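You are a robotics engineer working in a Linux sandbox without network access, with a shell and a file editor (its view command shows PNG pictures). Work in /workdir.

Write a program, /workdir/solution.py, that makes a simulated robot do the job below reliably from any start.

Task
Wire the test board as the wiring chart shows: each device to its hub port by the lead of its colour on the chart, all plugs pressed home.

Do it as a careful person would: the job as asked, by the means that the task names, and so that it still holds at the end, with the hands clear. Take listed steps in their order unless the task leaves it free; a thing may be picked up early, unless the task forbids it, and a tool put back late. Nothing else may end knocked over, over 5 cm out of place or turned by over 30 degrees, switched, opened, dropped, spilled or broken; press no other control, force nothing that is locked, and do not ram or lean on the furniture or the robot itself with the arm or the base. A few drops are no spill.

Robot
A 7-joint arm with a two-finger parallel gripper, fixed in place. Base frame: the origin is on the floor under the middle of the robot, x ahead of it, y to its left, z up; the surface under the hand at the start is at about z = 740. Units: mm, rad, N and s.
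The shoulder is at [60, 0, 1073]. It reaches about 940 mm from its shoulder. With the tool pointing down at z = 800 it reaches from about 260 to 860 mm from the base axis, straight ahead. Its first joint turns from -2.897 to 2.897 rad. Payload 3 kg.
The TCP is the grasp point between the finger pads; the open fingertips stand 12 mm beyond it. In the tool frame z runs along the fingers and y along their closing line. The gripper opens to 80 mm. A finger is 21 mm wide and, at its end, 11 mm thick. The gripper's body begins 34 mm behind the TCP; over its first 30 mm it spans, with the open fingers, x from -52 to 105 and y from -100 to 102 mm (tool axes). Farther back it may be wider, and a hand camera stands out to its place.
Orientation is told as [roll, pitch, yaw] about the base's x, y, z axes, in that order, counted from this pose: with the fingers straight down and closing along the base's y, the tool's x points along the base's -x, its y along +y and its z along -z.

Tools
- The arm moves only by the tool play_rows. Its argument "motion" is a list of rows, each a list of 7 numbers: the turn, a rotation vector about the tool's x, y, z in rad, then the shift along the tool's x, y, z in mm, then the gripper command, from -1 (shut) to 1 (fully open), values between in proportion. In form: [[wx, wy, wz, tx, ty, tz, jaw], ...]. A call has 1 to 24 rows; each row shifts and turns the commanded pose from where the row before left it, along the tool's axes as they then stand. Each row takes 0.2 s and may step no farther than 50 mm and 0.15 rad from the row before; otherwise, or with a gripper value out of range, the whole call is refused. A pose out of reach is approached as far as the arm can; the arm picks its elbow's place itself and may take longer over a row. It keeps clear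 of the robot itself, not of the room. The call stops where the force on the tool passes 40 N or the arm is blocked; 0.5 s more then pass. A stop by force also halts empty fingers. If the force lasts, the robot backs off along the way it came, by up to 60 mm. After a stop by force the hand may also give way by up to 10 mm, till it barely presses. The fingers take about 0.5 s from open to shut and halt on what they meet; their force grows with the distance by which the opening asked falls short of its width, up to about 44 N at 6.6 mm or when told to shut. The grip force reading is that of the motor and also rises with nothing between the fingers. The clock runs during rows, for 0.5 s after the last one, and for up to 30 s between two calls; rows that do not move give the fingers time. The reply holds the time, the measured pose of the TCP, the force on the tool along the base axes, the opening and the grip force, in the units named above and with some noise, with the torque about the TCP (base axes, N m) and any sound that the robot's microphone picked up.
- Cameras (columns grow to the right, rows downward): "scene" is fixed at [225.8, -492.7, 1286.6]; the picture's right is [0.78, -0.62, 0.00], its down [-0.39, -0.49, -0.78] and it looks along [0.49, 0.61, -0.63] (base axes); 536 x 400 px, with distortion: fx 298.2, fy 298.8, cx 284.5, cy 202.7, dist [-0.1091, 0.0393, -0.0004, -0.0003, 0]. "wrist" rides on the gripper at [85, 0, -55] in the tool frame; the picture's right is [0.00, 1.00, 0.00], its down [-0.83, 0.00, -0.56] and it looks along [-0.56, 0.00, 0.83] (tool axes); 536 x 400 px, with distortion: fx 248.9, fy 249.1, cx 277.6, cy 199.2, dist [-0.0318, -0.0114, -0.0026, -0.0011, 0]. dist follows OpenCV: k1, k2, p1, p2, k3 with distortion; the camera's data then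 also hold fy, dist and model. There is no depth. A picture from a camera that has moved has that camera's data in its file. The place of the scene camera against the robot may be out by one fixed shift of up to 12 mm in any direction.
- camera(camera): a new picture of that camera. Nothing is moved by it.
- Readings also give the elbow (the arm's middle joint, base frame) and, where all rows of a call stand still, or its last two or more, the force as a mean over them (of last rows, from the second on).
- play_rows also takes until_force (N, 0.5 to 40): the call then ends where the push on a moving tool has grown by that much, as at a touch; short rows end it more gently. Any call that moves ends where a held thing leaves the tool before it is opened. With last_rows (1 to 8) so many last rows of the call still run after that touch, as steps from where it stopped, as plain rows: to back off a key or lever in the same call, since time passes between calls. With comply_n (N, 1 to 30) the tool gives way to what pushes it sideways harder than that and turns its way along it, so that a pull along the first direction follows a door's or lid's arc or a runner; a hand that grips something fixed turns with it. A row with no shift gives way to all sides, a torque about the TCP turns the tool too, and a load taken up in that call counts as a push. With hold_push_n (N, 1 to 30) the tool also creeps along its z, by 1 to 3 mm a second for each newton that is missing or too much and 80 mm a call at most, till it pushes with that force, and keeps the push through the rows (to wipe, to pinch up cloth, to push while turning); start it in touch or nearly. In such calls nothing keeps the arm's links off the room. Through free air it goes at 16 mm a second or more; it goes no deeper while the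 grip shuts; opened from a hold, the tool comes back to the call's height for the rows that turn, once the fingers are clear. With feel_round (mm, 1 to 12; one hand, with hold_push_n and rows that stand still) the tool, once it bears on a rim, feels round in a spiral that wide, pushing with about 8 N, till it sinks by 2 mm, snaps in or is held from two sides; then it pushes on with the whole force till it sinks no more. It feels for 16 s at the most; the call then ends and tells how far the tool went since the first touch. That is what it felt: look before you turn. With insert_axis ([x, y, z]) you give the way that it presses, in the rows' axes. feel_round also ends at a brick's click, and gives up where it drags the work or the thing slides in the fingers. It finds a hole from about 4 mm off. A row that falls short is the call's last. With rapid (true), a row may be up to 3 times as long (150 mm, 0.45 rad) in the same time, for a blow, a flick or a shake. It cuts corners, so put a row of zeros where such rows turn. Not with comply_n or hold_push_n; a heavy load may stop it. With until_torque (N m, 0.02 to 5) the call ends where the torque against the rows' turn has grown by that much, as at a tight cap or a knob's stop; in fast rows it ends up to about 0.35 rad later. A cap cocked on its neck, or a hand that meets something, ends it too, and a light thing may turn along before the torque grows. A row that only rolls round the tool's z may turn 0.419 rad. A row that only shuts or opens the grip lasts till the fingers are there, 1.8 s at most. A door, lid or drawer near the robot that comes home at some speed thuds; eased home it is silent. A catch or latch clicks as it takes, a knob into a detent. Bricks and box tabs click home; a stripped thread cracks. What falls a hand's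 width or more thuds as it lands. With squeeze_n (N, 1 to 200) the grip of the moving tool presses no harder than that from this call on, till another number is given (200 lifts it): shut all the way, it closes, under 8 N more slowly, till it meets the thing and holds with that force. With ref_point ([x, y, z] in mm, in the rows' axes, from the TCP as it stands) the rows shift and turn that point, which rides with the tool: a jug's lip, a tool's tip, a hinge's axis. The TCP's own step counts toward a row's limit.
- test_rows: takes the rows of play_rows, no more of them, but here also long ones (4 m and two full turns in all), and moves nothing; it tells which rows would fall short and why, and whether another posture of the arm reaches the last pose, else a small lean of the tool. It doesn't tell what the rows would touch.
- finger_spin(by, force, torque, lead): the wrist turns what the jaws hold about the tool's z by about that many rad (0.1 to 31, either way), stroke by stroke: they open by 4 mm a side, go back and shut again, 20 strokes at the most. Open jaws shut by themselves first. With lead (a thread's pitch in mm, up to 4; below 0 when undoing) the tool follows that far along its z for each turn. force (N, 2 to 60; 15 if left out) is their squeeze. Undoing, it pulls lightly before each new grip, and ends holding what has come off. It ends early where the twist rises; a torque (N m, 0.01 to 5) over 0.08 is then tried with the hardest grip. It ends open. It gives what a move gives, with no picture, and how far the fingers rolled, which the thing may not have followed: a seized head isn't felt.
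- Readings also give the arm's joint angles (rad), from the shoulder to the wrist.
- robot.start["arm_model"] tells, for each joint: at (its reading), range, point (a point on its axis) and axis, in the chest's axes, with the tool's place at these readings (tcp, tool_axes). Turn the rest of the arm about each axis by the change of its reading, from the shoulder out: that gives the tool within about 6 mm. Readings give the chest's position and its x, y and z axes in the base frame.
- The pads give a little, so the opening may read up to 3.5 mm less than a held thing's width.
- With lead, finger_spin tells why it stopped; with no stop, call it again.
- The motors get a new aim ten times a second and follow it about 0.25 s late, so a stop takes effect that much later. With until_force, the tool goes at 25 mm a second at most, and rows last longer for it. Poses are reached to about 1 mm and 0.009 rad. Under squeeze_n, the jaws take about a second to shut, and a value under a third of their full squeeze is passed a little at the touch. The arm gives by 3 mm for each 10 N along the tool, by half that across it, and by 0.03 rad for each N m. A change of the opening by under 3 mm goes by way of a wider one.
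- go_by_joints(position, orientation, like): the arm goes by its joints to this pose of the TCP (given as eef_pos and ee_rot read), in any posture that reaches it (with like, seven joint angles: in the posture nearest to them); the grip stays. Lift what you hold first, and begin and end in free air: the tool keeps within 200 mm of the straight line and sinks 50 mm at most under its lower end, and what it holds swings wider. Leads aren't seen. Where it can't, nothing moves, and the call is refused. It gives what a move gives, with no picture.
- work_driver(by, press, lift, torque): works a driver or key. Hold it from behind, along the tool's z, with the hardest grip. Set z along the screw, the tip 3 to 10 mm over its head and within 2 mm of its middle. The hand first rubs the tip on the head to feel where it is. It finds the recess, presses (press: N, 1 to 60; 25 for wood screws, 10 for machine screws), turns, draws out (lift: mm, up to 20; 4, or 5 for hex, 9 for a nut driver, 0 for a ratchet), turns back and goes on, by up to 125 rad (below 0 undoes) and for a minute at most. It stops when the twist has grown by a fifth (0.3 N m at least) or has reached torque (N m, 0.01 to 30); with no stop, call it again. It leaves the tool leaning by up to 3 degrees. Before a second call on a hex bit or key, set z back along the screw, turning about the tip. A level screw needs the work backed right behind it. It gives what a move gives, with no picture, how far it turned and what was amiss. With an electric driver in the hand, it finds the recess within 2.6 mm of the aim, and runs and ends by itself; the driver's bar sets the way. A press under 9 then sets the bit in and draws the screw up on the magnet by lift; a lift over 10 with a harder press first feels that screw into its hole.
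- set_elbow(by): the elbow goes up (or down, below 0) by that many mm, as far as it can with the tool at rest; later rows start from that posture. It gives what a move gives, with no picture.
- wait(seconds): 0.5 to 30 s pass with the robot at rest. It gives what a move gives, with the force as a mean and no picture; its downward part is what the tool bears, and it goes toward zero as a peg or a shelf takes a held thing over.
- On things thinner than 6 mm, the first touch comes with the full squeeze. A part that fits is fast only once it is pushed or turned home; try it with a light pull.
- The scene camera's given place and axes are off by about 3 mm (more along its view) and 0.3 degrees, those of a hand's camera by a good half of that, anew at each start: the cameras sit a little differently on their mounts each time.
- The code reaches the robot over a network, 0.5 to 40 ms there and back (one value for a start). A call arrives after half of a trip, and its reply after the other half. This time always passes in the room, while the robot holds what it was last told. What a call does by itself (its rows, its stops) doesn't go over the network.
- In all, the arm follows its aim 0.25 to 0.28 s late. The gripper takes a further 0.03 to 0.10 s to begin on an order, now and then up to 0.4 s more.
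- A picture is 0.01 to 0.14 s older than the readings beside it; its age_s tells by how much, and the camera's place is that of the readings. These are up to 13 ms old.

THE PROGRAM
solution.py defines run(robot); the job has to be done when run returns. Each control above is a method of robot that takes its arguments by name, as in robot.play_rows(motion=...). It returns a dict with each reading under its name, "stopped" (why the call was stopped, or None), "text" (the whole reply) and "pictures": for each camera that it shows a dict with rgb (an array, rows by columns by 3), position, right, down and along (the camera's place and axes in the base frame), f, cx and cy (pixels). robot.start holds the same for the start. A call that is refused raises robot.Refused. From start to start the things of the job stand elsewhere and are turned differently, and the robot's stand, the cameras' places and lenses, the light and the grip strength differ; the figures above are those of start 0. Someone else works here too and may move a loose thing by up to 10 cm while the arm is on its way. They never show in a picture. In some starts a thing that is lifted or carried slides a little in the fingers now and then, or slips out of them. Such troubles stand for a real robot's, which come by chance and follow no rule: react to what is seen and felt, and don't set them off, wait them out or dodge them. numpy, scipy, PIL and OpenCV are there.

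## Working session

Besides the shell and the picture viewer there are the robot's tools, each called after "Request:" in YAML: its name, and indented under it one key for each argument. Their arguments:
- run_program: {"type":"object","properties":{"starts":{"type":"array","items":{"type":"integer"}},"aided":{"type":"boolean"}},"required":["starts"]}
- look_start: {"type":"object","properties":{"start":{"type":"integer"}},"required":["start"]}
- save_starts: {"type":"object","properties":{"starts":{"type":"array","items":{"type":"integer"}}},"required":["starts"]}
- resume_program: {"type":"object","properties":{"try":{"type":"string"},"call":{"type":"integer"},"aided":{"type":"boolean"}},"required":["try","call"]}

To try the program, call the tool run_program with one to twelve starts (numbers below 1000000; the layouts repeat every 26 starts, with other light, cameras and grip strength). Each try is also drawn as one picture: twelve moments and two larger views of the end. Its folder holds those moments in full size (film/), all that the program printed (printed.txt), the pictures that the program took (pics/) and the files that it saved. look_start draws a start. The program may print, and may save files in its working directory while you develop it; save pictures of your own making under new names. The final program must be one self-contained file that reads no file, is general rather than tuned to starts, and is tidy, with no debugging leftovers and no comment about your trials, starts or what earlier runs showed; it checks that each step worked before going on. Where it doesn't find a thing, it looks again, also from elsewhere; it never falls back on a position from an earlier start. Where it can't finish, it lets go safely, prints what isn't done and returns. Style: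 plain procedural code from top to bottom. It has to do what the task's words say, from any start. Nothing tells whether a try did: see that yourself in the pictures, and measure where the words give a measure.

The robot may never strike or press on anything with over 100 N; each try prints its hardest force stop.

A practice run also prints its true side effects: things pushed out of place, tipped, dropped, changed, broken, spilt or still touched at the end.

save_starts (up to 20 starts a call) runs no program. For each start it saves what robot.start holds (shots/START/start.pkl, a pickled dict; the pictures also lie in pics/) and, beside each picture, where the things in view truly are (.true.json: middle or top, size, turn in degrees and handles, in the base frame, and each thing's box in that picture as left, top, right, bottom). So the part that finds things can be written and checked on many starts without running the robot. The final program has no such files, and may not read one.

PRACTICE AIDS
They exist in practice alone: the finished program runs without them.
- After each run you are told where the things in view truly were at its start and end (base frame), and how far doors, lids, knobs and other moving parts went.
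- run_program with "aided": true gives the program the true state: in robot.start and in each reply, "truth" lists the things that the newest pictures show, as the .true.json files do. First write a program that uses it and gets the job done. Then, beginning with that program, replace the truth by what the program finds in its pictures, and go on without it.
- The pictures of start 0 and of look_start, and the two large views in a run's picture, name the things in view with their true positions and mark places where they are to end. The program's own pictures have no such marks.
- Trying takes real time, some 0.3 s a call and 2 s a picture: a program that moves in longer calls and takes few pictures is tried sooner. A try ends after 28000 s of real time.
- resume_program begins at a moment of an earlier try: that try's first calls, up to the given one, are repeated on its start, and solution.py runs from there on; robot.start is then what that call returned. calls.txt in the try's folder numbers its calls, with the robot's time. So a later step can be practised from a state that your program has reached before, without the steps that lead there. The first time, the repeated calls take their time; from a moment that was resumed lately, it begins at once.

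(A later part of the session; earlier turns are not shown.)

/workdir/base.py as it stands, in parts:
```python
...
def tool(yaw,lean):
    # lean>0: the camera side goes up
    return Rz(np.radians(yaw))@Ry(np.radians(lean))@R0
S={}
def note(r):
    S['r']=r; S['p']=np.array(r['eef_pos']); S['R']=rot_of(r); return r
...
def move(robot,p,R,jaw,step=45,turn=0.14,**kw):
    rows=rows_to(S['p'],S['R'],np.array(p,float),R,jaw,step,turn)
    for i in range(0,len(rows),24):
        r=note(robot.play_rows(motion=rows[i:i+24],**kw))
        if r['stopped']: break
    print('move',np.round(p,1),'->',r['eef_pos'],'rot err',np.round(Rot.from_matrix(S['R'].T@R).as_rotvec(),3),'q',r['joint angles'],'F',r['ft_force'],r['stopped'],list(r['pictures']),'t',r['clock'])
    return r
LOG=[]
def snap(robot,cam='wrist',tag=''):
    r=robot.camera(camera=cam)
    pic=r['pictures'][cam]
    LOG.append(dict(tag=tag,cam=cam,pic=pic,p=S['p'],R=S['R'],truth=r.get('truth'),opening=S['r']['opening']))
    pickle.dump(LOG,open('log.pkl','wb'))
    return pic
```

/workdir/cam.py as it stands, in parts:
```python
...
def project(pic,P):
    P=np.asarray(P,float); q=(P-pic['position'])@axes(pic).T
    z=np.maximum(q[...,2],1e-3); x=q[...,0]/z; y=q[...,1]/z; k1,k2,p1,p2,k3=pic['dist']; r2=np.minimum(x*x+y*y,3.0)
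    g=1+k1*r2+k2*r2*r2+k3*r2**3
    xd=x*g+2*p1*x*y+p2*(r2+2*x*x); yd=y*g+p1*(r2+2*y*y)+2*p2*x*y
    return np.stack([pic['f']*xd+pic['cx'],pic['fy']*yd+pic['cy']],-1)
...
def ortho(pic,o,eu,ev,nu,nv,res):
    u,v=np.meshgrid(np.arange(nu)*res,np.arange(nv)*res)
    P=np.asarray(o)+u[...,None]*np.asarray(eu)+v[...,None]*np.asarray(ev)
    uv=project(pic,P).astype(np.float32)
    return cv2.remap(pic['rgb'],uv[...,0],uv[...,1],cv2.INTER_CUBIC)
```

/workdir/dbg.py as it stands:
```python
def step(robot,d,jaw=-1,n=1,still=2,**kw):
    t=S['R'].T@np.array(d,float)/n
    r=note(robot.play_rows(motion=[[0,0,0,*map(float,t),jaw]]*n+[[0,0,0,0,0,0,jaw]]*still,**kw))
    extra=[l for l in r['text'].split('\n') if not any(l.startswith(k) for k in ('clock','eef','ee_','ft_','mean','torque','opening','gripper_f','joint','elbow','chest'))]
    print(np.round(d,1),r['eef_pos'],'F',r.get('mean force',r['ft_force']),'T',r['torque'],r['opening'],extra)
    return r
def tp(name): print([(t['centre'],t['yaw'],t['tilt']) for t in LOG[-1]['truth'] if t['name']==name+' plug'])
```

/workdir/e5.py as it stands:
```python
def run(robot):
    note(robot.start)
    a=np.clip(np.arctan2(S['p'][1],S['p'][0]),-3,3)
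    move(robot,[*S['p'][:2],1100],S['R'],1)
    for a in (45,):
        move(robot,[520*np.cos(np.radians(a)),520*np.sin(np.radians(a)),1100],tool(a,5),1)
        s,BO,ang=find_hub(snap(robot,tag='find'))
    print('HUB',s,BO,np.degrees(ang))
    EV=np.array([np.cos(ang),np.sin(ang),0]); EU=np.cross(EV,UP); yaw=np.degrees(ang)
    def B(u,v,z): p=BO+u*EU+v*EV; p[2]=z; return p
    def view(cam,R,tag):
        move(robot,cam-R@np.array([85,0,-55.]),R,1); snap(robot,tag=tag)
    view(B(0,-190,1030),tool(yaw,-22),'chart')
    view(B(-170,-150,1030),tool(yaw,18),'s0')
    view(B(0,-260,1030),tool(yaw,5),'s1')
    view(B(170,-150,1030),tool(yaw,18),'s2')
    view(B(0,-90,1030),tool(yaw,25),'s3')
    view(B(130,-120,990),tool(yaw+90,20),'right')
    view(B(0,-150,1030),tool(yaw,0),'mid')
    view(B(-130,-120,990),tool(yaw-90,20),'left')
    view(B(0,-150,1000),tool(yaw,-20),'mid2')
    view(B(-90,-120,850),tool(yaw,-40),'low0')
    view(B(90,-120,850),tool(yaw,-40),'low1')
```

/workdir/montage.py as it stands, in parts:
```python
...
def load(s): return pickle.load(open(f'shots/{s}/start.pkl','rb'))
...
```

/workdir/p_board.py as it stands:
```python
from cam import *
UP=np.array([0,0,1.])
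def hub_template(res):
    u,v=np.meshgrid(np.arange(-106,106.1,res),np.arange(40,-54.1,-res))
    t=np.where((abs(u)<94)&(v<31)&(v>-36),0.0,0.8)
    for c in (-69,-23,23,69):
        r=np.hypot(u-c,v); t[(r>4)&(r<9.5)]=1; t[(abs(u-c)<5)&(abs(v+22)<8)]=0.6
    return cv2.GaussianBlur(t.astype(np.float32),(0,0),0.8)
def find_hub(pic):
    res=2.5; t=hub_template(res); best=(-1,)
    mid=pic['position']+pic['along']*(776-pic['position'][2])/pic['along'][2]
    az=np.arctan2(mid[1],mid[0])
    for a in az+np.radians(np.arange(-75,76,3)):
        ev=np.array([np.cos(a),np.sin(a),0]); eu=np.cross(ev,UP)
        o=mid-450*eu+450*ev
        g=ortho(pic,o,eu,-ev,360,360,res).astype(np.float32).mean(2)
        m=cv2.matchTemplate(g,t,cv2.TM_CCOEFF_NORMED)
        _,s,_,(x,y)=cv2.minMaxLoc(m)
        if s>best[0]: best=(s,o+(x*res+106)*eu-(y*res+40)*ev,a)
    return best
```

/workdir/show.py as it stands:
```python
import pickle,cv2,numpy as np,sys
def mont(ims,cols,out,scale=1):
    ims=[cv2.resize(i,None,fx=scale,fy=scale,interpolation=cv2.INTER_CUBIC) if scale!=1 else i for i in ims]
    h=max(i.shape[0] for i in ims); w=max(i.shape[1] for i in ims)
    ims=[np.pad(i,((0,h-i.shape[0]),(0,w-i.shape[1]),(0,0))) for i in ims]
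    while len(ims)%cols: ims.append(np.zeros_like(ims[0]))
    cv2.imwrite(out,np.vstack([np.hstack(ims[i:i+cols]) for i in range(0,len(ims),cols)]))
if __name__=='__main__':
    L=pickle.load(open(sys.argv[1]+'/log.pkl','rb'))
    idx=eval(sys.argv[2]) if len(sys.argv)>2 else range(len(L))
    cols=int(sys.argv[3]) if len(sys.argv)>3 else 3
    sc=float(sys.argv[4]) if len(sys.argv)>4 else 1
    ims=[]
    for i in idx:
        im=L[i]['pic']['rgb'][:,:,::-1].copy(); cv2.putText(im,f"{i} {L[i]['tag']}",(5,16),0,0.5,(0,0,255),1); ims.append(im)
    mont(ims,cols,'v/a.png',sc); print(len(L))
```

```bash
cd /workdir && python3 - <<'E'
import re
s=open('p_board.py').read()
s=s.replace("""        m=cv2.matchTemplate(g,t,cv2.TM_CCOEFF_NORMED)
""","""        m=correlate(g,t)
""")
s=s.replace("def find_hub","""def correlate(g,t,floor=8.0):
    t=(t-t.mean())/t.std(); one=np.ones_like(t)/t.size
    g=g-g.mean()
    var=cv2.matchTemplate(g*g,one,cv2.TM_CCORR)-cv2.matchTemplate(g,one,cv2.TM_CCORR)**2
    return cv2.matchTemplate(g,t/t.size,cv2.TM_CCORR)/np.sqrt(np.maximum(var,0)+floor**2)
def find_hub""")
open('p_board.py','w').write(s)
E
python3 - <<'E'
import pickle,glob,time,numpy as np
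from p_board import *
L=pickle.load(open('runs/008_start0/log.pkl','rb')); pic=L[0]['pic']
print('old hit projects to',project(pic,np.array([179.4,239.2,776])))
for s in (0,1,2,4,5,6,7,8,9,10):
    L=pickle.load(open(f'runs/008_start{s}/log.pkl','rb')); t=time.time()
    r=find_hub(L[0]['pic']); r2=find_hub(pickle.load(open(f'shots/{s}/start.pkl','rb'))['pictures']['wrist'])
    r3=find_hub(pickle.load(open(f'shots/{s}/start.pkl','rb'))['pictures']['scene'])
    print(s,*[(round(x[0],2),x[1][:2].round().tolist(),round(np.degrees(x[2]))) for x in (r,r2,r3)],round(time.time()-t,1))
E
sed -i "s/^    print('move'.*/    open('moves.txt','a').write(str(('move',np.round(p,1).tolist(),r['eef_pos'],np.round(Rot.from_matrix(S['R'].T@R).as_rotvec(),3).tolist(),r['joint angles'],r['stopped']))+'\\\\n')/" base.py; grep -n moves base.py
```

```text
old hit projects to [314.9331003  -77.20648725]
0 (0.52, [492.0, 573.0], 45) (0.63, [800.0, 611.0], 110) (0.66, [781.0, -6.0], 45) 7.3
1 (0.53, [449.0, 822.0], -15) (0.58, [965.0, -51.0], 44) (0.61, [-269.0, 343.0], 34) 8.0
2 (0.54, [495.0, 508.0], 45) (0.55, [927.0, -191.0], 63) (0.6, [541.0, 867.0], 124) 5.4
4 (0.56, [830.0, 458.0], 117) (0.56, [945.0, 420.0], -43) (0.55, [-197.0, 76.0], -21) 6.1
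5 (0.55, [527.0, 538.0], 45) (0.64, [981.0, -4.0], 43) (0.56, [635.0, 897.0], 117) 6.4
6 (0.62, [530.0, 603.0], 45) (0.65, [737.0, 662.0], 111) (0.59, [1116.0, 627.0], -44) 7.3
7 (0.51, [446.0, 839.0], -21) (0.66, [764.0, 624.0], -45) (0.8, [393.0, 614.0], 43) 5.3
8 (0.54, [846.0, 477.0], 117) (0.55, [504.0, 206.0], 91) (0.7, [437.0, 597.0], 44) 5.7
9 (0.53, [528.0, 540.0], 45) (0.55, [521.0, 538.0], 45) (0.58, [-162.0, 2485.0], 16) 6.3
10 (0.62, [824.0, 461.0], 117) (0.6, [419.0, 232.0], 46) (0.62, [605.0, 552.0], 44) 6.6
26:    open('moves.txt','a').write(str(('move',np.round(p,1).tolist(),r['eef_pos'],np.round(Rot.from_matrix(S['R'].T@R).as_rotvec(),3).tolist(),r['joint angles'],r['stopped']))+'\n')
```

```bash
cd /workdir && cat > p_board.py <<'E'
from cam import *
UP=np.array([0,0,1.])
def correlate(g,t,floor=8.0):
    t=((t-t.mean())/t.std()).astype(np.float32); h,w=t.shape
    g=g-g.mean()
    box=lambda a: cv2.boxFilter(a,-1,(w,h),anchor=(0,0))[:a.shape[0]-h+1,:a.shape[1]-w+1]
    var=box(g*g)-box(g)**2
    return cv2.matchTemplate(g,t/t.size,cv2.TM_CCORR)/np.sqrt(np.maximum(var,0)+floor**2)
def hub_template(res):
    u,v=np.meshgrid(np.arange(-88,88.1,res),np.arange(16,-28.1,-res))
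    t=np.zeros(u.shape,np.float32)
    for c in (-69,-23,23,69):
        r=np.hypot(u-c,v); t[r<9.5]=1; t[r<5.5]=0.35; t[(abs(u-c)<5)&(abs(v+22)<8)]=0.6
    return cv2.GaussianBlur(t,(0,0),0.9)
def find_hub(pic):
    res=2.0; t=hub_template(res); best=(-1,)
    mid=pic['position']+pic['along']*(776-pic['position'][2])/pic['along'][2]
    az=np.arctan2(mid[1],mid[0])
    top=ortho(pic,mid+[-500,500,0],[1,0,0],[0,-1,0],501,501,res).astype(np.float32).mean(2)
    for a in az+np.radians(np.arange(-75,76,2.5)):
        ev=np.array([np.cos(a),np.sin(a),0]); eu=np.cross(ev,UP)
        g=cv2.warpAffine(top,cv2.getRotationMatrix2D((250,250),90-np.degrees(a),1),(501,501))
        _,s,_,(x,y)=cv2.minMaxLoc(correlate(g,t))
        if s>best[0]: best=(s,mid+(x*res+88-500)*eu-(y*res+16-500)*ev,a)
    return best
E
python3 - <<'E'
import pickle,glob,time,numpy as np
from p_board import *
for s in range(19):
    t=time.time(); P=pickle.load(open(f'shots/{s}/start.pkl','rb'))['pictures']; ps=[P['wrist'],P['scene']]
    if s in (0,1,2,4,5,6,7,8,9,10): ps.append(pickle.load(open(f'runs/008_start{s}/log.pkl','rb'))[0]['pic'])
    print(s,*[(round(x[0],2),x[1][:2].round().tolist(),round(np.degrees(x[2]))) for x in map(find_hub,ps)],round(time.time()-t,1))
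E
```

```text
0 (0.63, [504.0, 588.0], 43) (0.4, [806.0, 58.0], 45) (0.68, [504.0, 585.0], 43) 1.7
1 (0.52, [699.0, 47.0], -48) (0.62, [464.0, 538.0], 46) (0.86, [467.0, 550.0], 45) 1.6
2 (0.43, [637.0, 12.0], -44) (0.84, [498.0, 524.0], 44) (0.85, [502.0, 517.0], 45) 1.7
3 (0.37, [483.0, 511.0], 46) (0.85, [469.0, 623.0], 44) 1.3
4 (0.88, [464.0, 550.0], 45) (0.86, [470.0, 546.0], 46) (0.88, [467.0, 549.0], 45) 1.9
5 (0.48, [709.0, 13.0], -43) (0.8, [536.0, 563.0], 45) (0.8, [536.0, 549.0], 45) 1.5
6 (0.69, [538.0, 618.0], 44) (0.37, [1124.0, 474.0], 45) (0.64, [543.0, 620.0], 45) 1.9
7 (0.59, [429.0, 590.0], 44) (0.88, [393.0, 617.0], 45) (0.82, [395.0, 622.0], 45) 2.0
8 (0.74, [429.0, 586.0], 45) (0.85, [432.0, 593.0], 45) (0.84, [432.0, 587.0], 45) 2.0
9 (0.73, [542.0, 553.0], 44) (0.32, [237.0, 1875.0], 88) (0.8, [539.0, 551.0], 45) 1.7
10 (0.45, [638.0, 513.0], 45) (0.87, [606.0, 554.0], 45) (0.71, [608.0, 550.0], 45) 1.6
11 (0.76, [612.0, 558.0], 46) (0.54, [609.0, 556.0], 48) 1.1
12 (0.45, [375.0, 603.0], 44) (0.35, [294.0, 648.0], 45) 1.3
13 (0.81, [537.0, 548.0], 46) (0.86, [533.0, 553.0], 45) 1.3
14 (0.4, [811.0, -66.0], -43) (0.35, [-512.0, 422.0], 135) 1.1
15 (0.43, [685.0, 81.0], -47) (0.84, [571.0, 592.0], 46) 1.0
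16 (0.5, [400.0, 694.0], 45) (0.34, [735.0, 1645.0], 36) 1.0
17 (0.48, [605.0, 481.0], 46) (0.84, [578.0, 509.0], 46) 1.0
18 (0.43, [679.0, 97.0], -45) (0.84, [569.0, 585.0], 44) 1.1
```

```bash
cd /workdir && sed -i "s/    print('HUB'.*/    LOG[-1]['hub']=(s,BO,ang)/" e5.py && cat base.py cam.py <(grep -v "^from cam" p_board.py) e5.py > solution.py
```

```text
(no output)
```

Request:
run_program:
  starts: [0,2,4,6,7,10,13,16,17]
  aided: true

```text
start 0: the program ran to its end; ended at 32 s after 25 calls; force stops 0; side effects: none; picture: runs/009_start0/film.png
truly, at the start (base frame, mm): red lead middle [497.0, 428.0, 751.0]; red plug middle [456.0, 622.0, 784.0], turned 17.0 degrees; red plug middle [581.0, 246.0, 747.0], turned 34.0 degrees; yellow lead middle [442.0, 553.0, 743.0]; yellow plug middle [293.0, 692.0, 747.0], turned 48.0 degrees; yellow plug middle [589.0, 411.0, 747.0], turned 46.0 degrees; white lead middle [353.0, 432.0, 743.0]; white plug middle [217.0, 584.0, 747.0], turned 42.0 degrees; white plug middle [488.0, 279.0, 747.0], turned 42.0 degrees; blue lead middle [446.0, 469.0, 745.0]; blue plug middle [299.0, 610.0, 747.0], turned 45.0 degrees; blue plug middle [588.0, 323.0, 747.0], turned 38.0 degrees; wiring chart middle [684.0, 689.0, 873.0], turned -55.0 degrees
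truly, at the end (base frame, mm): red lead middle [497.0, 428.0, 751.0]; red plug middle [456.0, 622.0, 784.0], turned 17.0 degrees; red plug middle [581.0, 246.0, 747.0], turned 34.0 degrees; yellow lead middle [442.0, 553.0, 743.0]; yellow plug middle [293.0, 692.0, 747.0], turned 48.0 degrees; yellow plug middle [589.0, 411.0, 747.0], turned 46.0 degrees; white lead middle [353.0, 432.0, 743.0]; white plug middle [217.0, 584.0, 747.0], turned 42.0 degrees; white plug middle [488.0, 279.0, 747.0], turned 42.0 degrees; blue lead middle [446.0, 469.0, 745.0]; blue plug middle [299.0, 610.0, 747.0], turned 45.0 degrees; blue plug middle [588.0, 323.0, 747.0], turned 38.0 degrees; wiring chart middle [684.0, 689.0, 873.0], turned -55.0 degrees

start 2: the program ran to its end; ended at 29 s after 25 calls; force stops 0; side effects: none; picture: runs/009_start2/film.png
truly, at the start (base frame, mm): red lead middle [462.0, 357.0, 743.0]; red plug middle [308.0, 486.0, 747.0], turned 45.0 degrees; red plug middle [613.0, 223.0, 747.0], turned 42.0 degrees; yellow lead middle [368.0, 493.0, 743.0]; yellow plug middle [199.0, 608.0, 747.0], turned 56.0 degrees; yellow plug middle [536.0, 378.0, 747.0], turned 56.0 degrees; white lead middle [243.0, 441.0, 743.0]; white plug middle [101.0, 587.0, 747.0], turned 44.0 degrees; white plug middle [385.0, 294.0, 747.0], turned 44.0 degrees; blue lead middle [419.0, 414.0, 745.0]; blue plug middle [287.0, 570.0, 748.0], turned 37.0 degrees; blue plug middle [551.0, 260.0, 747.0], turned 43.0 degrees
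truly, at the end (base frame, mm): red lead middle [462.0, 357.0, 743.0]; red plug middle [308.0, 486.0, 747.0], turned 45.0 degrees; red plug middle [613.0, 223.0, 747.0], turned 42.0 degrees; yellow lead middle [368.0, 493.0, 743.0]; yellow plug middle [199.0, 608.0, 747.0], turned 56.0 degrees; yellow plug middle [536.0, 378.0, 747.0], turned 56.0 degrees; white lead middle [243.0, 441.0, 743.0]; white plug middle [101.0, 587.0, 747.0], turned 44.0 degrees; white plug middle [385.0, 294.0, 747.0], turned 44.0 degrees; blue lead middle [419.0, 414.0, 745.0]; blue plug middle [287.0, 570.0, 748.0], turned 37.0 degrees; blue plug middle [551.0, 260.0, 747.0], turned 43.0 degrees; wiring chart middle [652.0, 641.0, 873.0], turned -51.0 degrees

start 4: the program ran to its end; ended at 27 s after 25 calls; force stops 0; side effects: none; picture: runs/009_start4/film.png
truly, at the start (base frame, mm): red lead middle [283.0, 490.0, 743.0]; red plug middle [142.0, 637.0, 747.0], turned 44.0 degrees; red plug middle [424.0, 343.0, 747.0], turned 44.0 degrees; yellow lead middle [443.0, 422.0, 743.0]; yellow plug middle [296.0, 563.0, 747.0], turned 46.0 degrees; yellow plug middle [590.0, 280.0, 747.0], turned 46.0 degrees; white lead middle [335.0, 386.0, 743.0]; white plug middle [179.0, 518.0, 747.0], turned 50.0 degrees; white plug middle [490.0, 254.0, 747.0], turned 50.0 degrees; blue lead middle [309.0, 501.0, 744.0]; blue plug middle [183.0, 654.0, 747.0], turned 47.0 degrees; blue plug middle [356.0, 313.0, 747.0], turned -10.0 degrees; wiring chart middle [589.0, 669.0, 873.0], turned -45.0 degrees
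truly, at the end (base frame, mm): red lead middle [283.0, 490.0, 743.0]; red plug middle [142.0, 637.0, 747.0], turned 44.0 degrees; red plug middle [424.0, 343.0, 747.0], turned 44.0 degrees; yellow lead middle [443.0, 422.0, 743.0]; yellow plug middle [296.0, 563.0, 747.0], turned 46.0 degrees; white lead middle [335.0, 386.0, 743.0]; white plug middle [179.0, 518.0, 747.0], turned 50.0 degrees; white plug middle [490.0, 254.0, 747.0], turned 50.0 degrees; blue lead middle [309.0, 501.0, 744.0]; blue plug middle [183.0, 654.0, 747.0], turned 47.0 degrees; blue plug middle [356.0, 313.0, 747.0], turned -10.0 degrees; wiring chart middle [589.0, 669.0, 873.0], turned -45.0 degrees

start 6: the program ran to its end; ended at 29 s after 25 calls; force stops 0; side effects: none; picture: runs/009_start6/film.png
truly, at the start (base frame, mm): red lead middle [534.0, 505.0, 743.0]; red plug middle [363.0, 612.0, 747.0], turned 70.0 degrees; red plug middle [679.0, 364.0, 747.0], turned 43.0 degrees; yellow lead middle [460.0, 613.0, 743.0]; yellow plug middle [311.0, 752.0, 747.0], turned 45.0 degrees; yellow plug middle [599.0, 466.0, 747.0], turned 34.0 degrees; white lead middle [455.0, 408.0, 743.0]; white plug middle [311.0, 552.0, 747.0], turned 45.0 degrees; white plug middle [599.0, 264.0, 747.0], turned 45.0 degrees; blue lead middle [436.0, 511.0, 743.0]; blue plug middle [292.0, 655.0, 747.0], turned 45.0 degrees; blue plug middle [580.0, 367.0, 747.0], turned 45.0 degrees
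truly, at the end (base frame, mm): red lead middle [534.0, 505.0, 743.0]; red plug middle [363.0, 612.0, 747.0], turned 70.0 degrees; red plug middle [679.0, 364.0, 747.0], turned 43.0 degrees; yellow lead middle [460.0, 613.0, 743.0]; yellow plug middle [311.0, 752.0, 747.0], turned 45.0 degrees; yellow plug middle [599.0, 466.0, 747.0], turned 34.0 degrees; white lead middle [455.0, 408.0, 743.0]; white plug middle [311.0, 552.0, 747.0], turned 45.0 degrees; white plug middle [599.0, 264.0, 747.0], turned 45.0 degrees; blue lead middle [436.0, 511.0, 743.0]; blue plug middle [292.0, 655.0, 747.0], turned 45.0 degrees; blue plug middle [580.0, 367.0, 747.0], turned 45.0 degrees; wiring chart middle [787.0, 745.0, 873.0], turned -48.0 degrees

start 7: the program ran to its end; ended at 29 s after 25 calls; force stops 0; side effects: none; picture: runs/009_start7/film.png
truly, at the start (base frame, mm): red lead middle [399.0, 438.0, 747.0]; red plug middle [218.0, 453.0, 747.0], turned 112.0 degrees; red plug middle [537.0, 305.0, 747.0], turned -144.0 degrees; yellow lead middle [320.0, 614.0, 743.0]; yellow plug middle [178.0, 760.0, 747.0], turned 44.0 degrees; yellow plug middle [461.0, 467.0, 747.0], turned 44.0 degrees; white lead middle [310.0, 434.0, 743.0]; white plug middle [145.0, 554.0, 747.0], turned 54.0 degrees; white plug middle [475.0, 314.0, 747.0], turned 54.0 degrees; blue lead middle [261.0, 543.0, 743.0]; blue plug middle [110.0, 680.0, 747.0], turned 48.0 degrees; blue plug middle [411.0, 406.0, 747.0], turned 48.0 degrees
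truly, at the end (base frame, mm): red lead middle [399.0, 438.0, 747.0]; red plug middle [218.0, 453.0, 747.0], turned 112.0 degrees; yellow lead middle [320.0, 614.0, 743.0]; yellow plug middle [178.0, 760.0, 747.0], turned 44.0 degrees; yellow plug middle [461.0, 467.0, 747.0], turned 44.0 degrees; white lead middle [310.0, 434.0, 743.0]; white plug middle [145.0, 554.0, 747.0], turned 54.0 degrees; blue lead middle [261.0, 543.0, 743.0]; blue plug middle [110.0, 680.0, 747.0], turned 48.0 degrees; wiring chart middle [557.0, 779.0, 873.0], turned -34.0 degrees

start 10: the program ran to its end; ended at 29 s after 25 calls; force stops 0; side effects: none; picture: runs/009_start10/film.png
truly, at the start (base frame, mm): red lead middle [609.0, 408.0, 743.0]; red plug middle [424.0, 492.0, 747.0], turned 71.0 degrees; red plug middle [787.0, 308.0, 747.0], turned 59.0 degrees; yellow lead middle [577.0, 428.0, 744.0]; yellow plug middle [458.0, 590.0, 747.0], turned 45.0 degrees; yellow plug middle [711.0, 280.0, 747.0], turned 55.0 degrees; white lead middle [393.0, 463.0, 743.0]; white plug middle [274.0, 627.0, 747.0], turned 36.0 degrees; white plug middle [513.0, 298.0, 747.0], turned 36.0 degrees; blue lead middle [521.0, 421.0, 743.0]; blue plug middle [380.0, 568.0, 747.0], turned 45.0 degrees; blue plug middle [662.0, 274.0, 747.0], turned 44.0 degrees
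truly, at the end (base frame, mm): red lead middle [609.0, 408.0, 743.0]; red plug middle [424.0, 492.0, 747.0], turned 71.0 degrees; yellow lead middle [577.0, 428.0, 744.0]; yellow plug middle [458.0, 590.0, 747.0], turned 45.0 degrees; yellow plug middle [711.0, 280.0, 747.0], turned 55.0 degrees; white lead middle [393.0, 463.0, 743.0]; white plug middle [274.0, 627.0, 747.0], turned 36.0 degrees; white plug middle [513.0, 298.0, 747.0], turned 36.0 degrees; blue lead middle [521.0, 421.0, 743.0]; blue plug middle [380.0, 568.0, 747.0], turned 45.0 degrees; blue plug middle [662.0, 274.0, 747.0], turned 44.0 degrees; wiring chart middle [861.0, 630.0, 873.0], turned -51.0 degrees

start 13: the program ran to its end; ended at 29 s after 25 calls; force stops 0; side effects: none; picture: runs/009_start13/film.png
truly, at the start (base frame, mm): red lead middle [420.0, 421.0, 743.0]; red plug middle [280.0, 570.0, 747.0], turned 42.0 degrees; red plug middle [564.0, 277.0, 747.0], turned 45.0 degrees; yellow lead middle [474.0, 521.0, 743.0]; yellow plug middle [330.0, 665.0, 747.0], turned 45.0 degrees; yellow plug middle [617.0, 376.0, 747.0], turned 45.0 degrees; white lead middle [357.0, 467.0, 743.0]; white plug middle [225.0, 622.0, 747.0], turned 41.0 degrees; white plug middle [490.0, 312.0, 747.0], turned 40.0 degrees; blue lead middle [520.0, 426.0, 743.0]; blue plug middle [356.0, 547.0, 747.0], turned 54.0 degrees; blue plug middle [685.0, 305.0, 747.0], turned 54.0 degrees
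truly, at the end (base frame, mm): red lead middle [420.0, 421.0, 743.0]; red plug middle [280.0, 570.0, 747.0], turned 42.0 degrees; yellow lead middle [474.0, 521.0, 743.0]; yellow plug middle [330.0, 665.0, 747.0], turned 45.0 degrees; yellow plug middle [617.0, 376.0, 747.0], turned 45.0 degrees; white lead middle [357.0, 467.0, 743.0]; white plug middle [225.0, 622.0, 747.0], turned 41.0 degrees; white plug middle [490.0, 312.0, 747.0], turned 40.0 degrees; blue lead middle [520.0, 426.0, 743.0]; blue plug middle [356.0, 547.0, 747.0], turned 54.0 degrees; wiring chart middle [652.0, 703.0, 873.0], turned -45.0 degrees

start 16: the program ran to its end; ended at 28 s after 25 calls; force stops 0; side effects: none; picture: runs/009_start16/film.png
truly, at the start (base frame, mm): red lead middle [393.0, 503.0, 743.0]; red plug middle [232.0, 628.0, 747.0], turned 52.0 degrees; red plug middle [554.0, 378.0, 747.0], turned 52.0 degrees; yellow lead middle [376.0, 607.0, 743.0]; yellow plug middle [244.0, 763.0, 747.0], turned 41.0 degrees; yellow plug middle [508.0, 452.0, 747.0], turned 40.0 degrees; white lead middle [344.0, 459.0, 743.0]; white plug middle [172.0, 568.0, 747.0], turned 58.0 degrees; white plug middle [516.0, 350.0, 747.0], turned 58.0 degrees; blue lead middle [287.0, 671.0, 743.0]; blue plug middle [181.0, 845.0, 747.0], turned 31.0 degrees; blue plug middle [376.0, 488.0, 747.0], turned 15.0 degrees
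truly, at the end (base frame, mm): red lead middle [393.0, 503.0, 743.0]; red plug middle [232.0, 628.0, 747.0], turned 52.0 degrees; red plug middle [554.0, 378.0, 747.0], turned 52.0 degrees; yellow lead middle [376.0, 607.0, 743.0]; yellow plug middle [508.0, 452.0, 747.0], turned 40.0 degrees; white lead middle [344.0, 459.0, 743.0]; white plug middle [172.0, 568.0, 747.0], turned 58.0 degrees; white plug middle [516.0, 350.0, 747.0], turned 58.0 degrees; blue lead middle [287.0, 671.0, 743.0]; blue plug middle [376.0, 488.0, 747.0], turned 15.0 degrees; wiring chart middle [637.0, 779.0, 873.0], turned -54.0 degrees

start 17: the program ran to its end; ended at 26 s after 25 calls; force stops 0; side effects: none; picture: runs/009_start17/film.png
truly, at the start (base frame, mm): red lead middle [532.0, 369.0, 743.0]; red plug middle [403.0, 527.0, 747.0], turned 39.0 degrees; red plug middle [661.0, 211.0, 747.0], turned 39.0 degrees; yellow lead middle [483.0, 497.0, 743.0]; yellow plug middle [350.0, 651.0, 747.0], turned 42.0 degrees; yellow plug middle [635.0, 365.0, 748.0], turned 55.0 degrees; white lead middle [387.0, 450.0, 743.0]; white plug middle [284.0, 626.0, 747.0], turned 30.0 degrees; white plug middle [490.0, 274.0, 747.0], turned 30.0 degrees; blue lead middle [537.0, 383.0, 746.0]; blue plug middle [374.0, 323.0, 747.0], turned 137.0 degrees; blue plug middle [695.0, 293.0, 747.0], turned 43.0 degrees
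truly, at the end (base frame, mm): red lead middle [532.0, 369.0, 743.0]; red plug middle [403.0, 527.0, 747.0], turned 39.0 degrees; yellow lead middle [483.0, 497.0, 743.0]; yellow plug middle [350.0, 651.0, 747.0], turned 42.0 degrees; yellow plug middle [635.0, 365.0, 748.0], turned 55.0 degrees; white lead middle [387.0, 450.0, 743.0]; white plug middle [284.0, 626.0, 747.0], turned 30.0 degrees; white plug middle [490.0, 274.0, 747.0], turned 30.0 degrees; blue lead middle [537.0, 383.0, 746.0]; blue plug middle [374.0, 323.0, 747.0], turned 137.0 degrees; wiring chart middle [813.0, 592.0, 873.0], turned -62.0 degrees
```

```bash
cd /workdir; python3 - <<'E'
import pickle,cv2,numpy as np
from show import mont
L=pickle.load(open('runs/009_start0/log.pkl','rb'))
ims=[]
for i in (1,2,3,4,5,6,8,10): ims.append(L[i]['pic']['rgb'][:,:,::-1])
ims.append(pickle.load(open('runs/009_start17/log.pkl','rb'))[1]['pic']['rgb'][:,:,::-1])
mont(ims,3,'v/a.png')
E
cut -c1-200 runs/009_start16/moves.txt
```

```text
('move', [137.7, 351.5, 1100.0], [140.3, 352.9, 1103.7], [0.002, 0.0, 0.0], [1.306, -0.609, 0.037, 2.567, 0.023, 1.182, 1.328], None)
('move', [367.7, 367.7, 1100.0], [364.8, 366.6, 1096.0], [0.002, -0.004, -0.001], [1.3, -0.195, -0.403, 2.189, -0.068, 1.223, 0.15], None)
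('move', [366.5, 594.3, 1010.8], [363.3, 596.2, 1009.9], [-0.004, -0.004, 0.002], [1.433, 0.293, -0.333, 1.986, -0.068, 0.522, 0.394], None)
('move', [249.3, 717.4, 951.4], [253.8, 714.6, 952.9], [0.002, 0.007, 0.002], [1.297, 1.094, -0.093, 0.614, 0.22, 1.709, 0.456], None)
('move', [303.3, 530.9, 967.8], [303.6, 531.2, 969.1], [0.004, 0.0, 0.004], [1.342, 0.269, -0.222, 1.979, 0.108, 0.984, 0.272], None)
('move', [490.1, 477.4, 951.4], [488.5, 475.5, 953.5], [-0.001, 0.002, -0.007], [1.065, 0.607, -0.298, 1.484, 0.171, 1.391, -0.047], None)
('move', [404.9, 632.8, 944.2], [409.4, 618.4, 944.4], [-0.002, 0.008, -0.002], [1.077, 1.185, -0.185, 0.471, 0.258, 1.911, 0.218], None)
('move', [394.6, 524.8, 909.2], [397.4, 526.3, 907.7], [-0.007, 0.0, 0.001], [1.234, 0.483, -0.175, 1.838, -0.318, 0.946, -1.082], None)
('move', [384.6, 612.4, 975.0], [385.2, 610.5, 975.4], [-0.005, -0.004, -0.007], [1.34, 0.553, -0.319, 1.562, 0.185, 1.063, 0.195], None)
('move', [297.0, 622.1, 909.2], [296.9, 622.9, 909.1], [0.001, -0.002, 0.002], [1.461, 0.531, -0.346, 1.819, 0.714, 0.812, 1.454], None)
('move', [394.3, 622.1, 977.4], [394.8, 623.3, 977.3], [0.008, -0.0, 0.002], [1.4, 0.457, -0.337, 1.827, 0.082, 0.546, 0.267], None)
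('move', [353.0, 708.1, 862.5], [351.6, 708.5, 862.2], [-0.005, -0.002, -0.004], [1.662, 0.876, -0.529, 1.728, 0.056, 0.023, 0.588], None)
('move', [480.4, 581.1, 862.5], [480.1, 579.8, 859.4], [0.0, -0.0, 0.004], [1.203, 0.71, -0.288, 1.965, -0.098, -0.197, 0.361], None)
```

View /workdir/v/a.png

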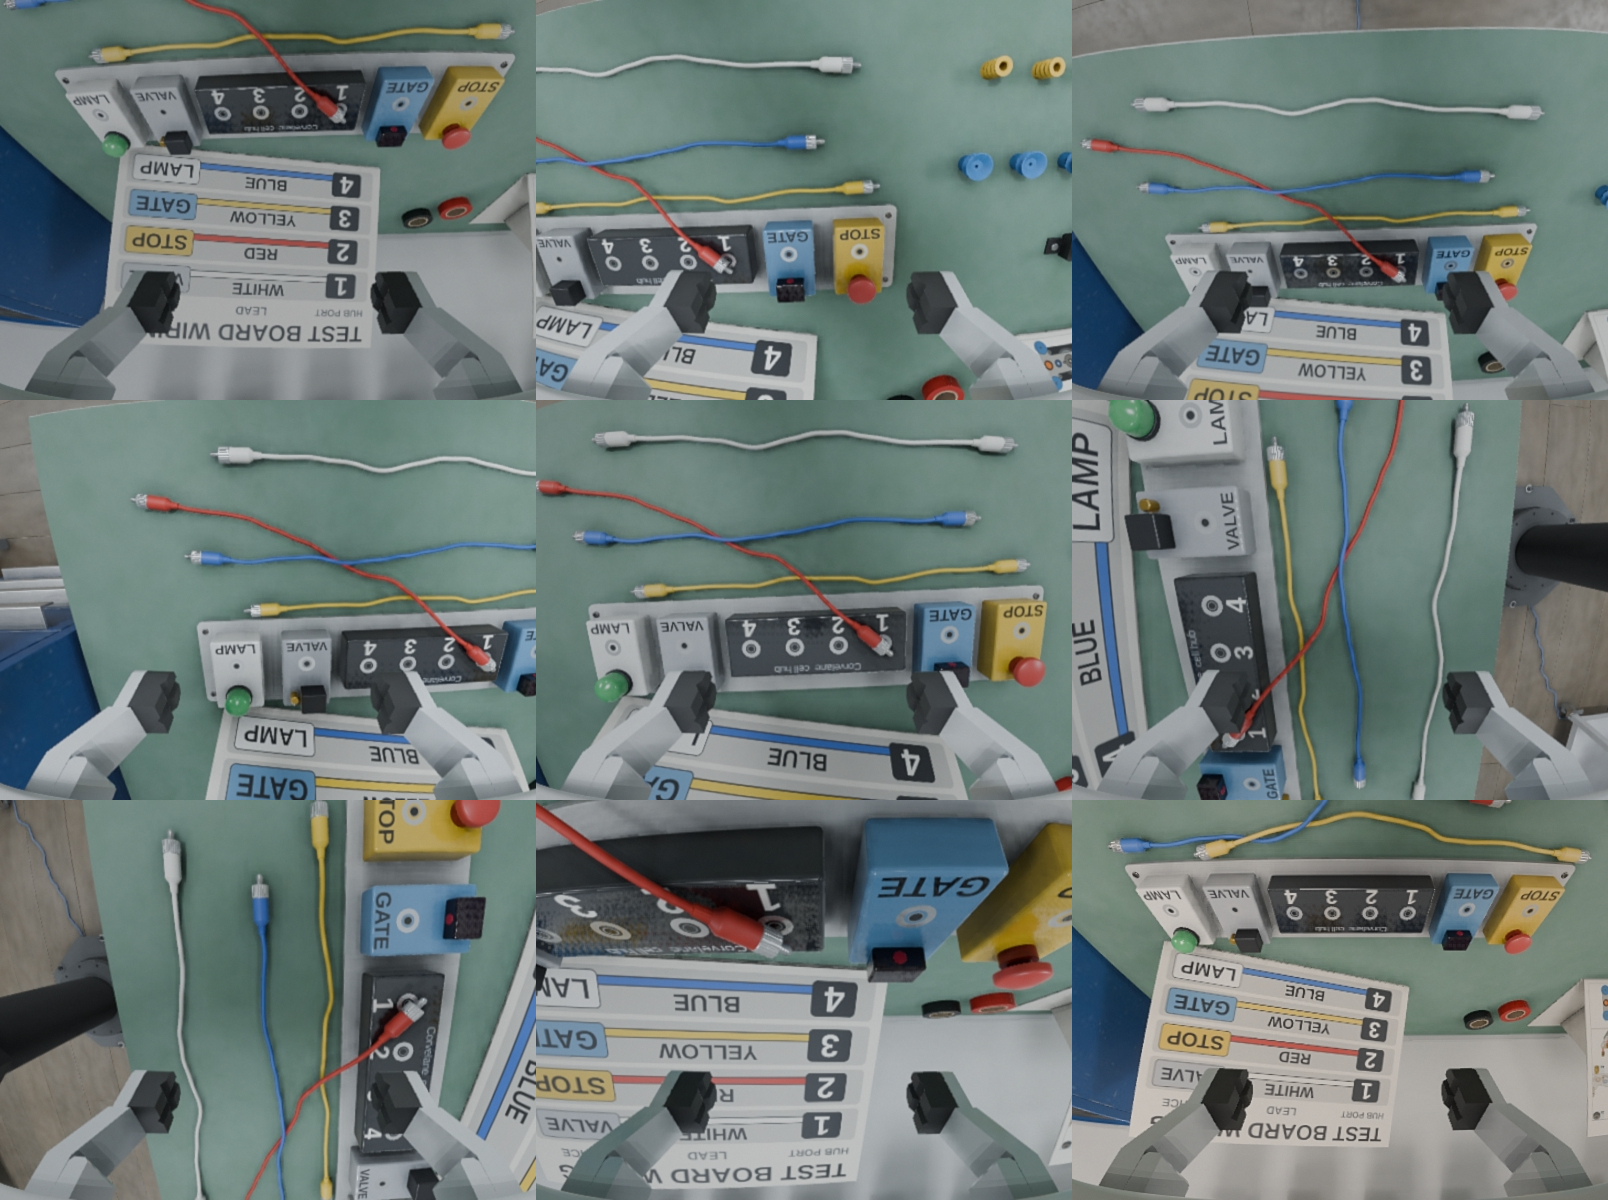

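```bash
cd /workdir && python3 - <<'E'
import pickle,cv2,numpy as np
from cam import *
from scipy.optimize import minimize
from show import mont
L=pickle.load(open('runs/009_start6/log.pkl','rb'))
c=np.array([787,745,740.]); a=np.radians(-48)
def frame(a,off,lean):
    eu=np.array([np.cos(a),np.sin(a),0]); back=np.array([-np.sin(a),np.cos(a),0]); up=back*np.sin(lean)+np.array([0,0,np.cos(lean)])
    return c+off*back,eu,up
def im(i,x,res=2,h=130):
    o,eu,up=frame(*x); return ortho(L[i]['pic'],o-200*eu+h*up,eu,-up,int(400/res),int((h+10)/res),res)
def cost(x):
    A=[im(i,x).astype(float).mean(2)[:55,45:160] for i in (0,1,9)]
    A=[np.clip(g,70,None) for g in A]
    return -sum(np.corrcoef(A[i].ravel(),A[1].ravel())[0,1] for i in (0,2))
best=min(((cost([a,o,l]),o,l) for o in range(-120,0,6) for l in np.arange(0.1,0.7,0.05)))
r=minimize(cost,[a,best[1],best[2]],method='Nelder-Mead'); print(best,r.x,r.fun,np.degrees(r.x[[0,2]]))
ims=[]
for i in (1,9):
    g=im(i,r.x,0.5,300)[:,:,::-1].copy()
    for u in range(-200,200,20): cv2.putText(g,str(u),((u+200)*2-10,20),0,0.35,(0,0,255)); cv2.line(g,((u+200)*2,22),((u+200)*2,35),(0,0,255))
    for v in range(0,300,10): cv2.putText(g,str(v),(10,(300-v)*2+4),0,0.35,(0,0,255)); cv2.line(g,(35,(300-v)*2),(60,(300-v)*2),(0,0,255))
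    ims.append(g)
mont(ims,2,'v/a.png')
E
```

```text
(np.float64(-1.9135029518476538), -90, np.float64(0.5500000000000002)) [ -0.85340852 -90.57091911   0.55454714] -1.9151957602442768 [-48.89670617  31.77321052]
```

View /workdir/v/a.png

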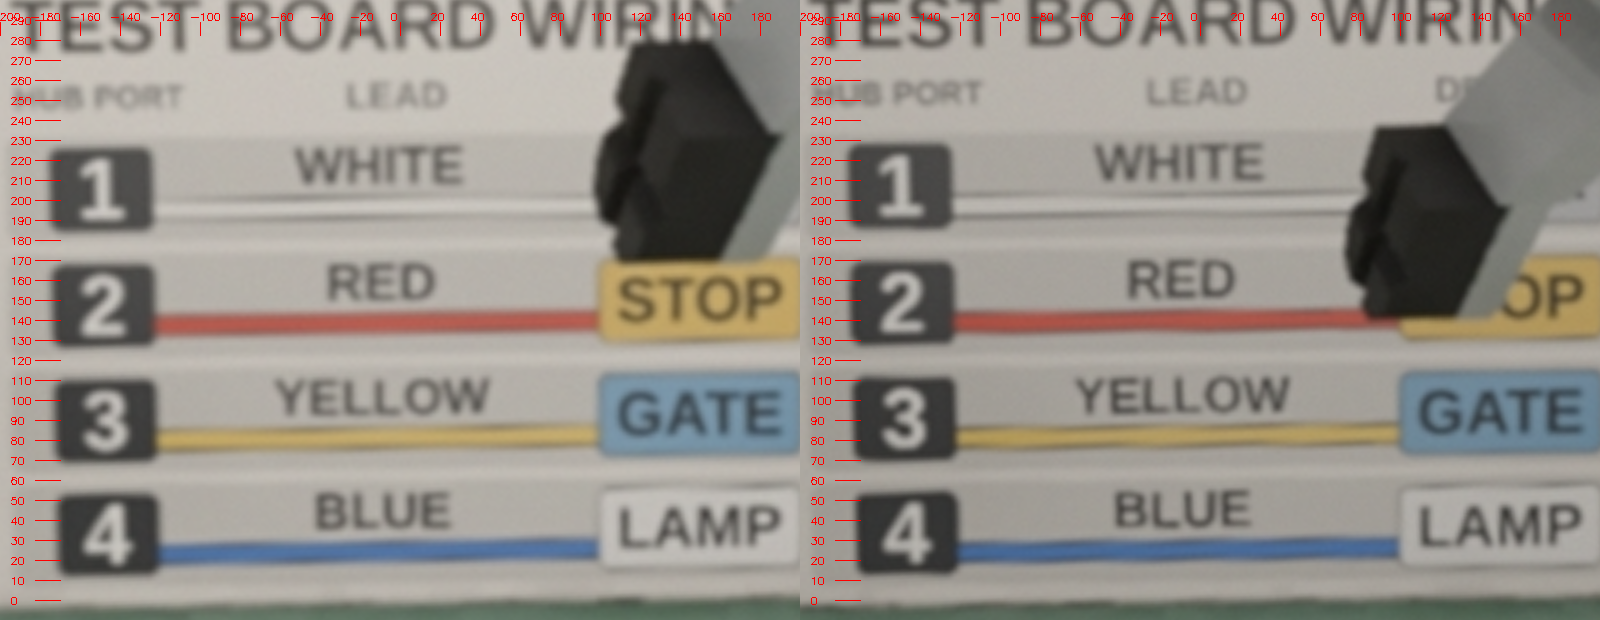

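```bash
cd /workdir && python3 - <<'E'
import pickle,cv2,numpy as np
from cam import *
from scipy.optimize import minimize
from show import mont
ims=[]
for s,c,a in [(4,[589,669,740.],-45),(13,[652,703,740.],-45)]:
    L=pickle.load(open(f'runs/009_start{s}/log.pkl','rb'))
    c=np.array(c); a=np.radians(a)
    def frame(a,off,lean):
        eu=np.array([np.cos(a),np.sin(a),0]); back=np.array([-np.sin(a),np.cos(a),0]); up=back*np.sin(lean)+np.array([0,0,np.cos(lean)])
        return c+off*back,eu,up
    def im(pic,x,res=2,h=160):
        o,eu,up=frame(*x); return ortho(pic,o-240*eu+h*up,eu,-up,int(480/res),int((h+10)/res),res)
    def cost(x):
        A=[im(L[i]['pic'],[a,*x]).astype(float)[:70,75:165] for i in (0,1,9,10)]
        A=[(g[...,0]-g[...,2]) for g in A]
        return -sum(np.corrcoef(A[i].ravel(),A[1].ravel())[0,1] for i in (0,2,3))
    r=minimize(cost,[-90,.53],method='Nelder-Mead'); print(r.x,r.fun,np.degrees(r.x[1]))
    g=im(L[1]['pic'],[a,*r.x],0.6,330)[:,:,::-1].copy()
    for u in range(-240,240,20): x=int((u+240)/.6); cv2.putText(g,str(u),(x-10,20),0,0.3,(0,0,255)); cv2.line(g,(x,22),(x,35),(0,0,255)); cv2.line(g,(x,520),(x,535),(0,0,255))
    for v in range(0,320,10): y=int((330-v)/.6); cv2.putText(g,str(v),(10,y+4),0,0.35,(0,0,255)); cv2.line(g,(35,y),(60,y),(0,0,255))
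    ims.append(g)
mont(ims,2,'v/a.png')
E
```

```text
[-98.20890904   0.52335628] -2.9140347170859533 29.986105779437572
[-93.33173623   0.50192827] -2.789171463270735 28.758371487337065
```

View /workdir/v/a.png

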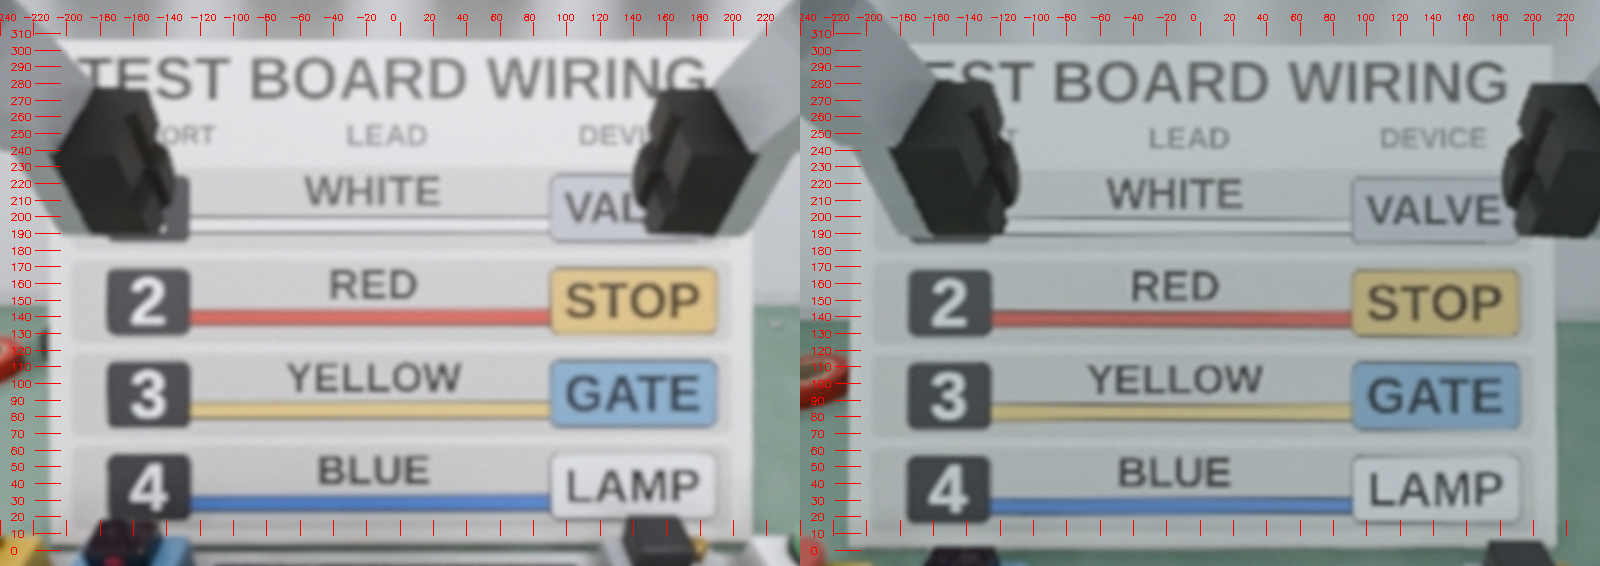

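```bash
cd /workdir && python3 - <<'E'
import pickle,cv2,numpy as np
from cam import *
UP=np.array([0,0,1.])
for s in (0,2,4,6,7,10,13,16,17):
    L=pickle.load(open(f'runs/009_start{s}/log.pkl','rb'))
    _,BO,ang=L[0]['hub']; EV=np.array([np.cos(ang),np.sin(ang),0]); EU=np.cross(EV,UP)
    for i in (4,):
        pic=L[i]['pic']; im=pic['rgb'].astype(float)
        def at(P):
            u,v=project(pic,P).round().astype(int)
            return im[v-1:v+2,u-1:u+2].reshape(-1,3).mean(0).round().astype(int).tolist() if 2<u<533 and 2<v<397 else None
        g=(im[...,1]>im[...,0]*1.1)&(im[...,1]>im[...,2]*1.03)
        out=['tab',np.median(im[g],0).astype(int).tolist(),'plate',at(BO+100*EU-44*EV-30*UP),'lamp',at(BO+238*EU+10*EV),'valve',at(BO+158*EU+10*EV)]
        for col in ('red','yellow','blue','white'):
            T=[t for t in L[i]['truth'] if t['name']==col+' plug']
            t=max(T,key=lambda t:np.array(t['centre'])@EU); c=np.array(t['centre'],float); a=np.radians(t['yaw']-90); d=np.array([np.cos(a),np.sin(a),0]); d*=np.sign(d@EU)
            out+=[col,at(c-4*d)]
        print(s,*[str(o).replace(' ','') for o in out])
E
```

```text
0 tab [111,138,130] plate [155,161,163] lamp [174,178,180] valve [142,149,155] red [182,84,76] yellow [197,179,126] blue [112,145,197] white [185,187,188]
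2 tab [110,140,135] plate [156,164,171] lamp [190,196,202] valve [153,161,172] red [211,116,111] yellow [204,185,119] blue [111,149,211] white [187,191,196]
4 tab [143,166,155] plate [173,174,176] lamp [193,194,196] valve [146,148,153] red [193,84,74] yellow [238,215,167] blue [73,112,175] white [224,225,227]
6 tab [113,133,116] plate [160,158,153] lamp [179,175,170] valve [143,142,141] red [203,109,96] yellow [201,172,106] blue [97,129,175] white [195,190,184]
7 tab [121,142,129] plate [160,161,160] lamp [182,183,183] valve [146,149,151] red [202,114,105] yellow [195,171,111] blue [89,124,177] white [192,192,191]
10 tab [112,131,119] plate [156,158,156] lamp [161,163,160] valve [133,136,137] red [181,87,75] yellow [183,166,123] blue [104,133,176] white [169,170,166]
13 tab [106,131,122] plate [143,151,153] lamp [154,164,165] valve [129,138,143] red [164,85,76] yellow [176,167,129] blue [92,129,180] white [165,173,174]
16 tab [122,142,127] plate [160,162,159] lamp [177,178,174] valve [149,152,151] red [192,90,76] yellow [196,176,125] blue [56,100,155] white [195,194,192]
17 tab [114,131,118] plate [165,161,157] lamp [174,170,165] valve [144,143,142] red [199,105,93] yellow [194,169,114] blue [112,141,185] white [174,168,162]
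```

```bash
cd /workdir && cat > e6.py <<'E'
import io,contextlib
def q(*a,**k):
    with contextlib.redirect_stdout(open('steps.txt','a')): return step(*a,**k)
def run(robot):
    r=note(robot.play_rows(motion=[[0,0,0,0,0,0,-1]]*2))
    EU=np.array([.7055,-.7087,0]); EV=np.array([.7087,.7055,0]); UP=np.array([0,0,1.])
    R=tool(45,-42); hole=np.array([450.3,639.0,776]); tip=R.T@np.array([6.5,7.0,-26.5])
    for du,dv,tv,tu in [(0,0,0,0),(0,2,0,0),(0,3,0,0),(0,-3,0,0),(3,0,0,0),(0,4.5,0,0),(0,0,5,0),(0,0,-5,0),(0,0,10,0),(0,0,-10,0),(0,0,0,5)]:
        Rt=Rot.from_rotvec(np.radians(tv)*EU+np.radians(tu)*EV).as_matrix()@R
        g=hole+du*EU+dv*EV-Rt@tip
        for k in range(3):
            move(robot,g+[0,0,4],Rt,-1)
            e=S['p']-g
            if np.hypot(*e[:2])<0.5: break
        r=q(robot,[0,0,-26],n=9)
        sn='snap' in r['text']
        snap(robot); tr=[(t['centre'],t['tilt']) for t in LOG[-1]['truth'] if t['name']=='red plug'][-1]
        F=np.array(r['mean force']); fmin=0
        out=f"{(du,dv,tv,tu)} e={e@EU:.1f},{e@EV:.1f} snap={sn} depth={(S['p']-g)[2]:.1f} F={F@EU:.0f},{F@EV:.0f},{F[2]:.0f} {tr}"
        for k in range(16):
            r=q(robot,[0,0,4],n=2); fmin=min(fmin,r['mean force'][2])
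            if (S['p']-g)[2]>3: break
        snap(robot); tr=[t for t in LOG[-1]['truth'] if t['name']=='red plug'][-1]
        print(out,'pull',fmin,'inhand',np.round(S['R'].T@(np.array(tr['centre'])-S['p']),1),tr['tilt'])
E
cat base.py dbg.py e6.py > solution.py
```

```text
(no output)
```

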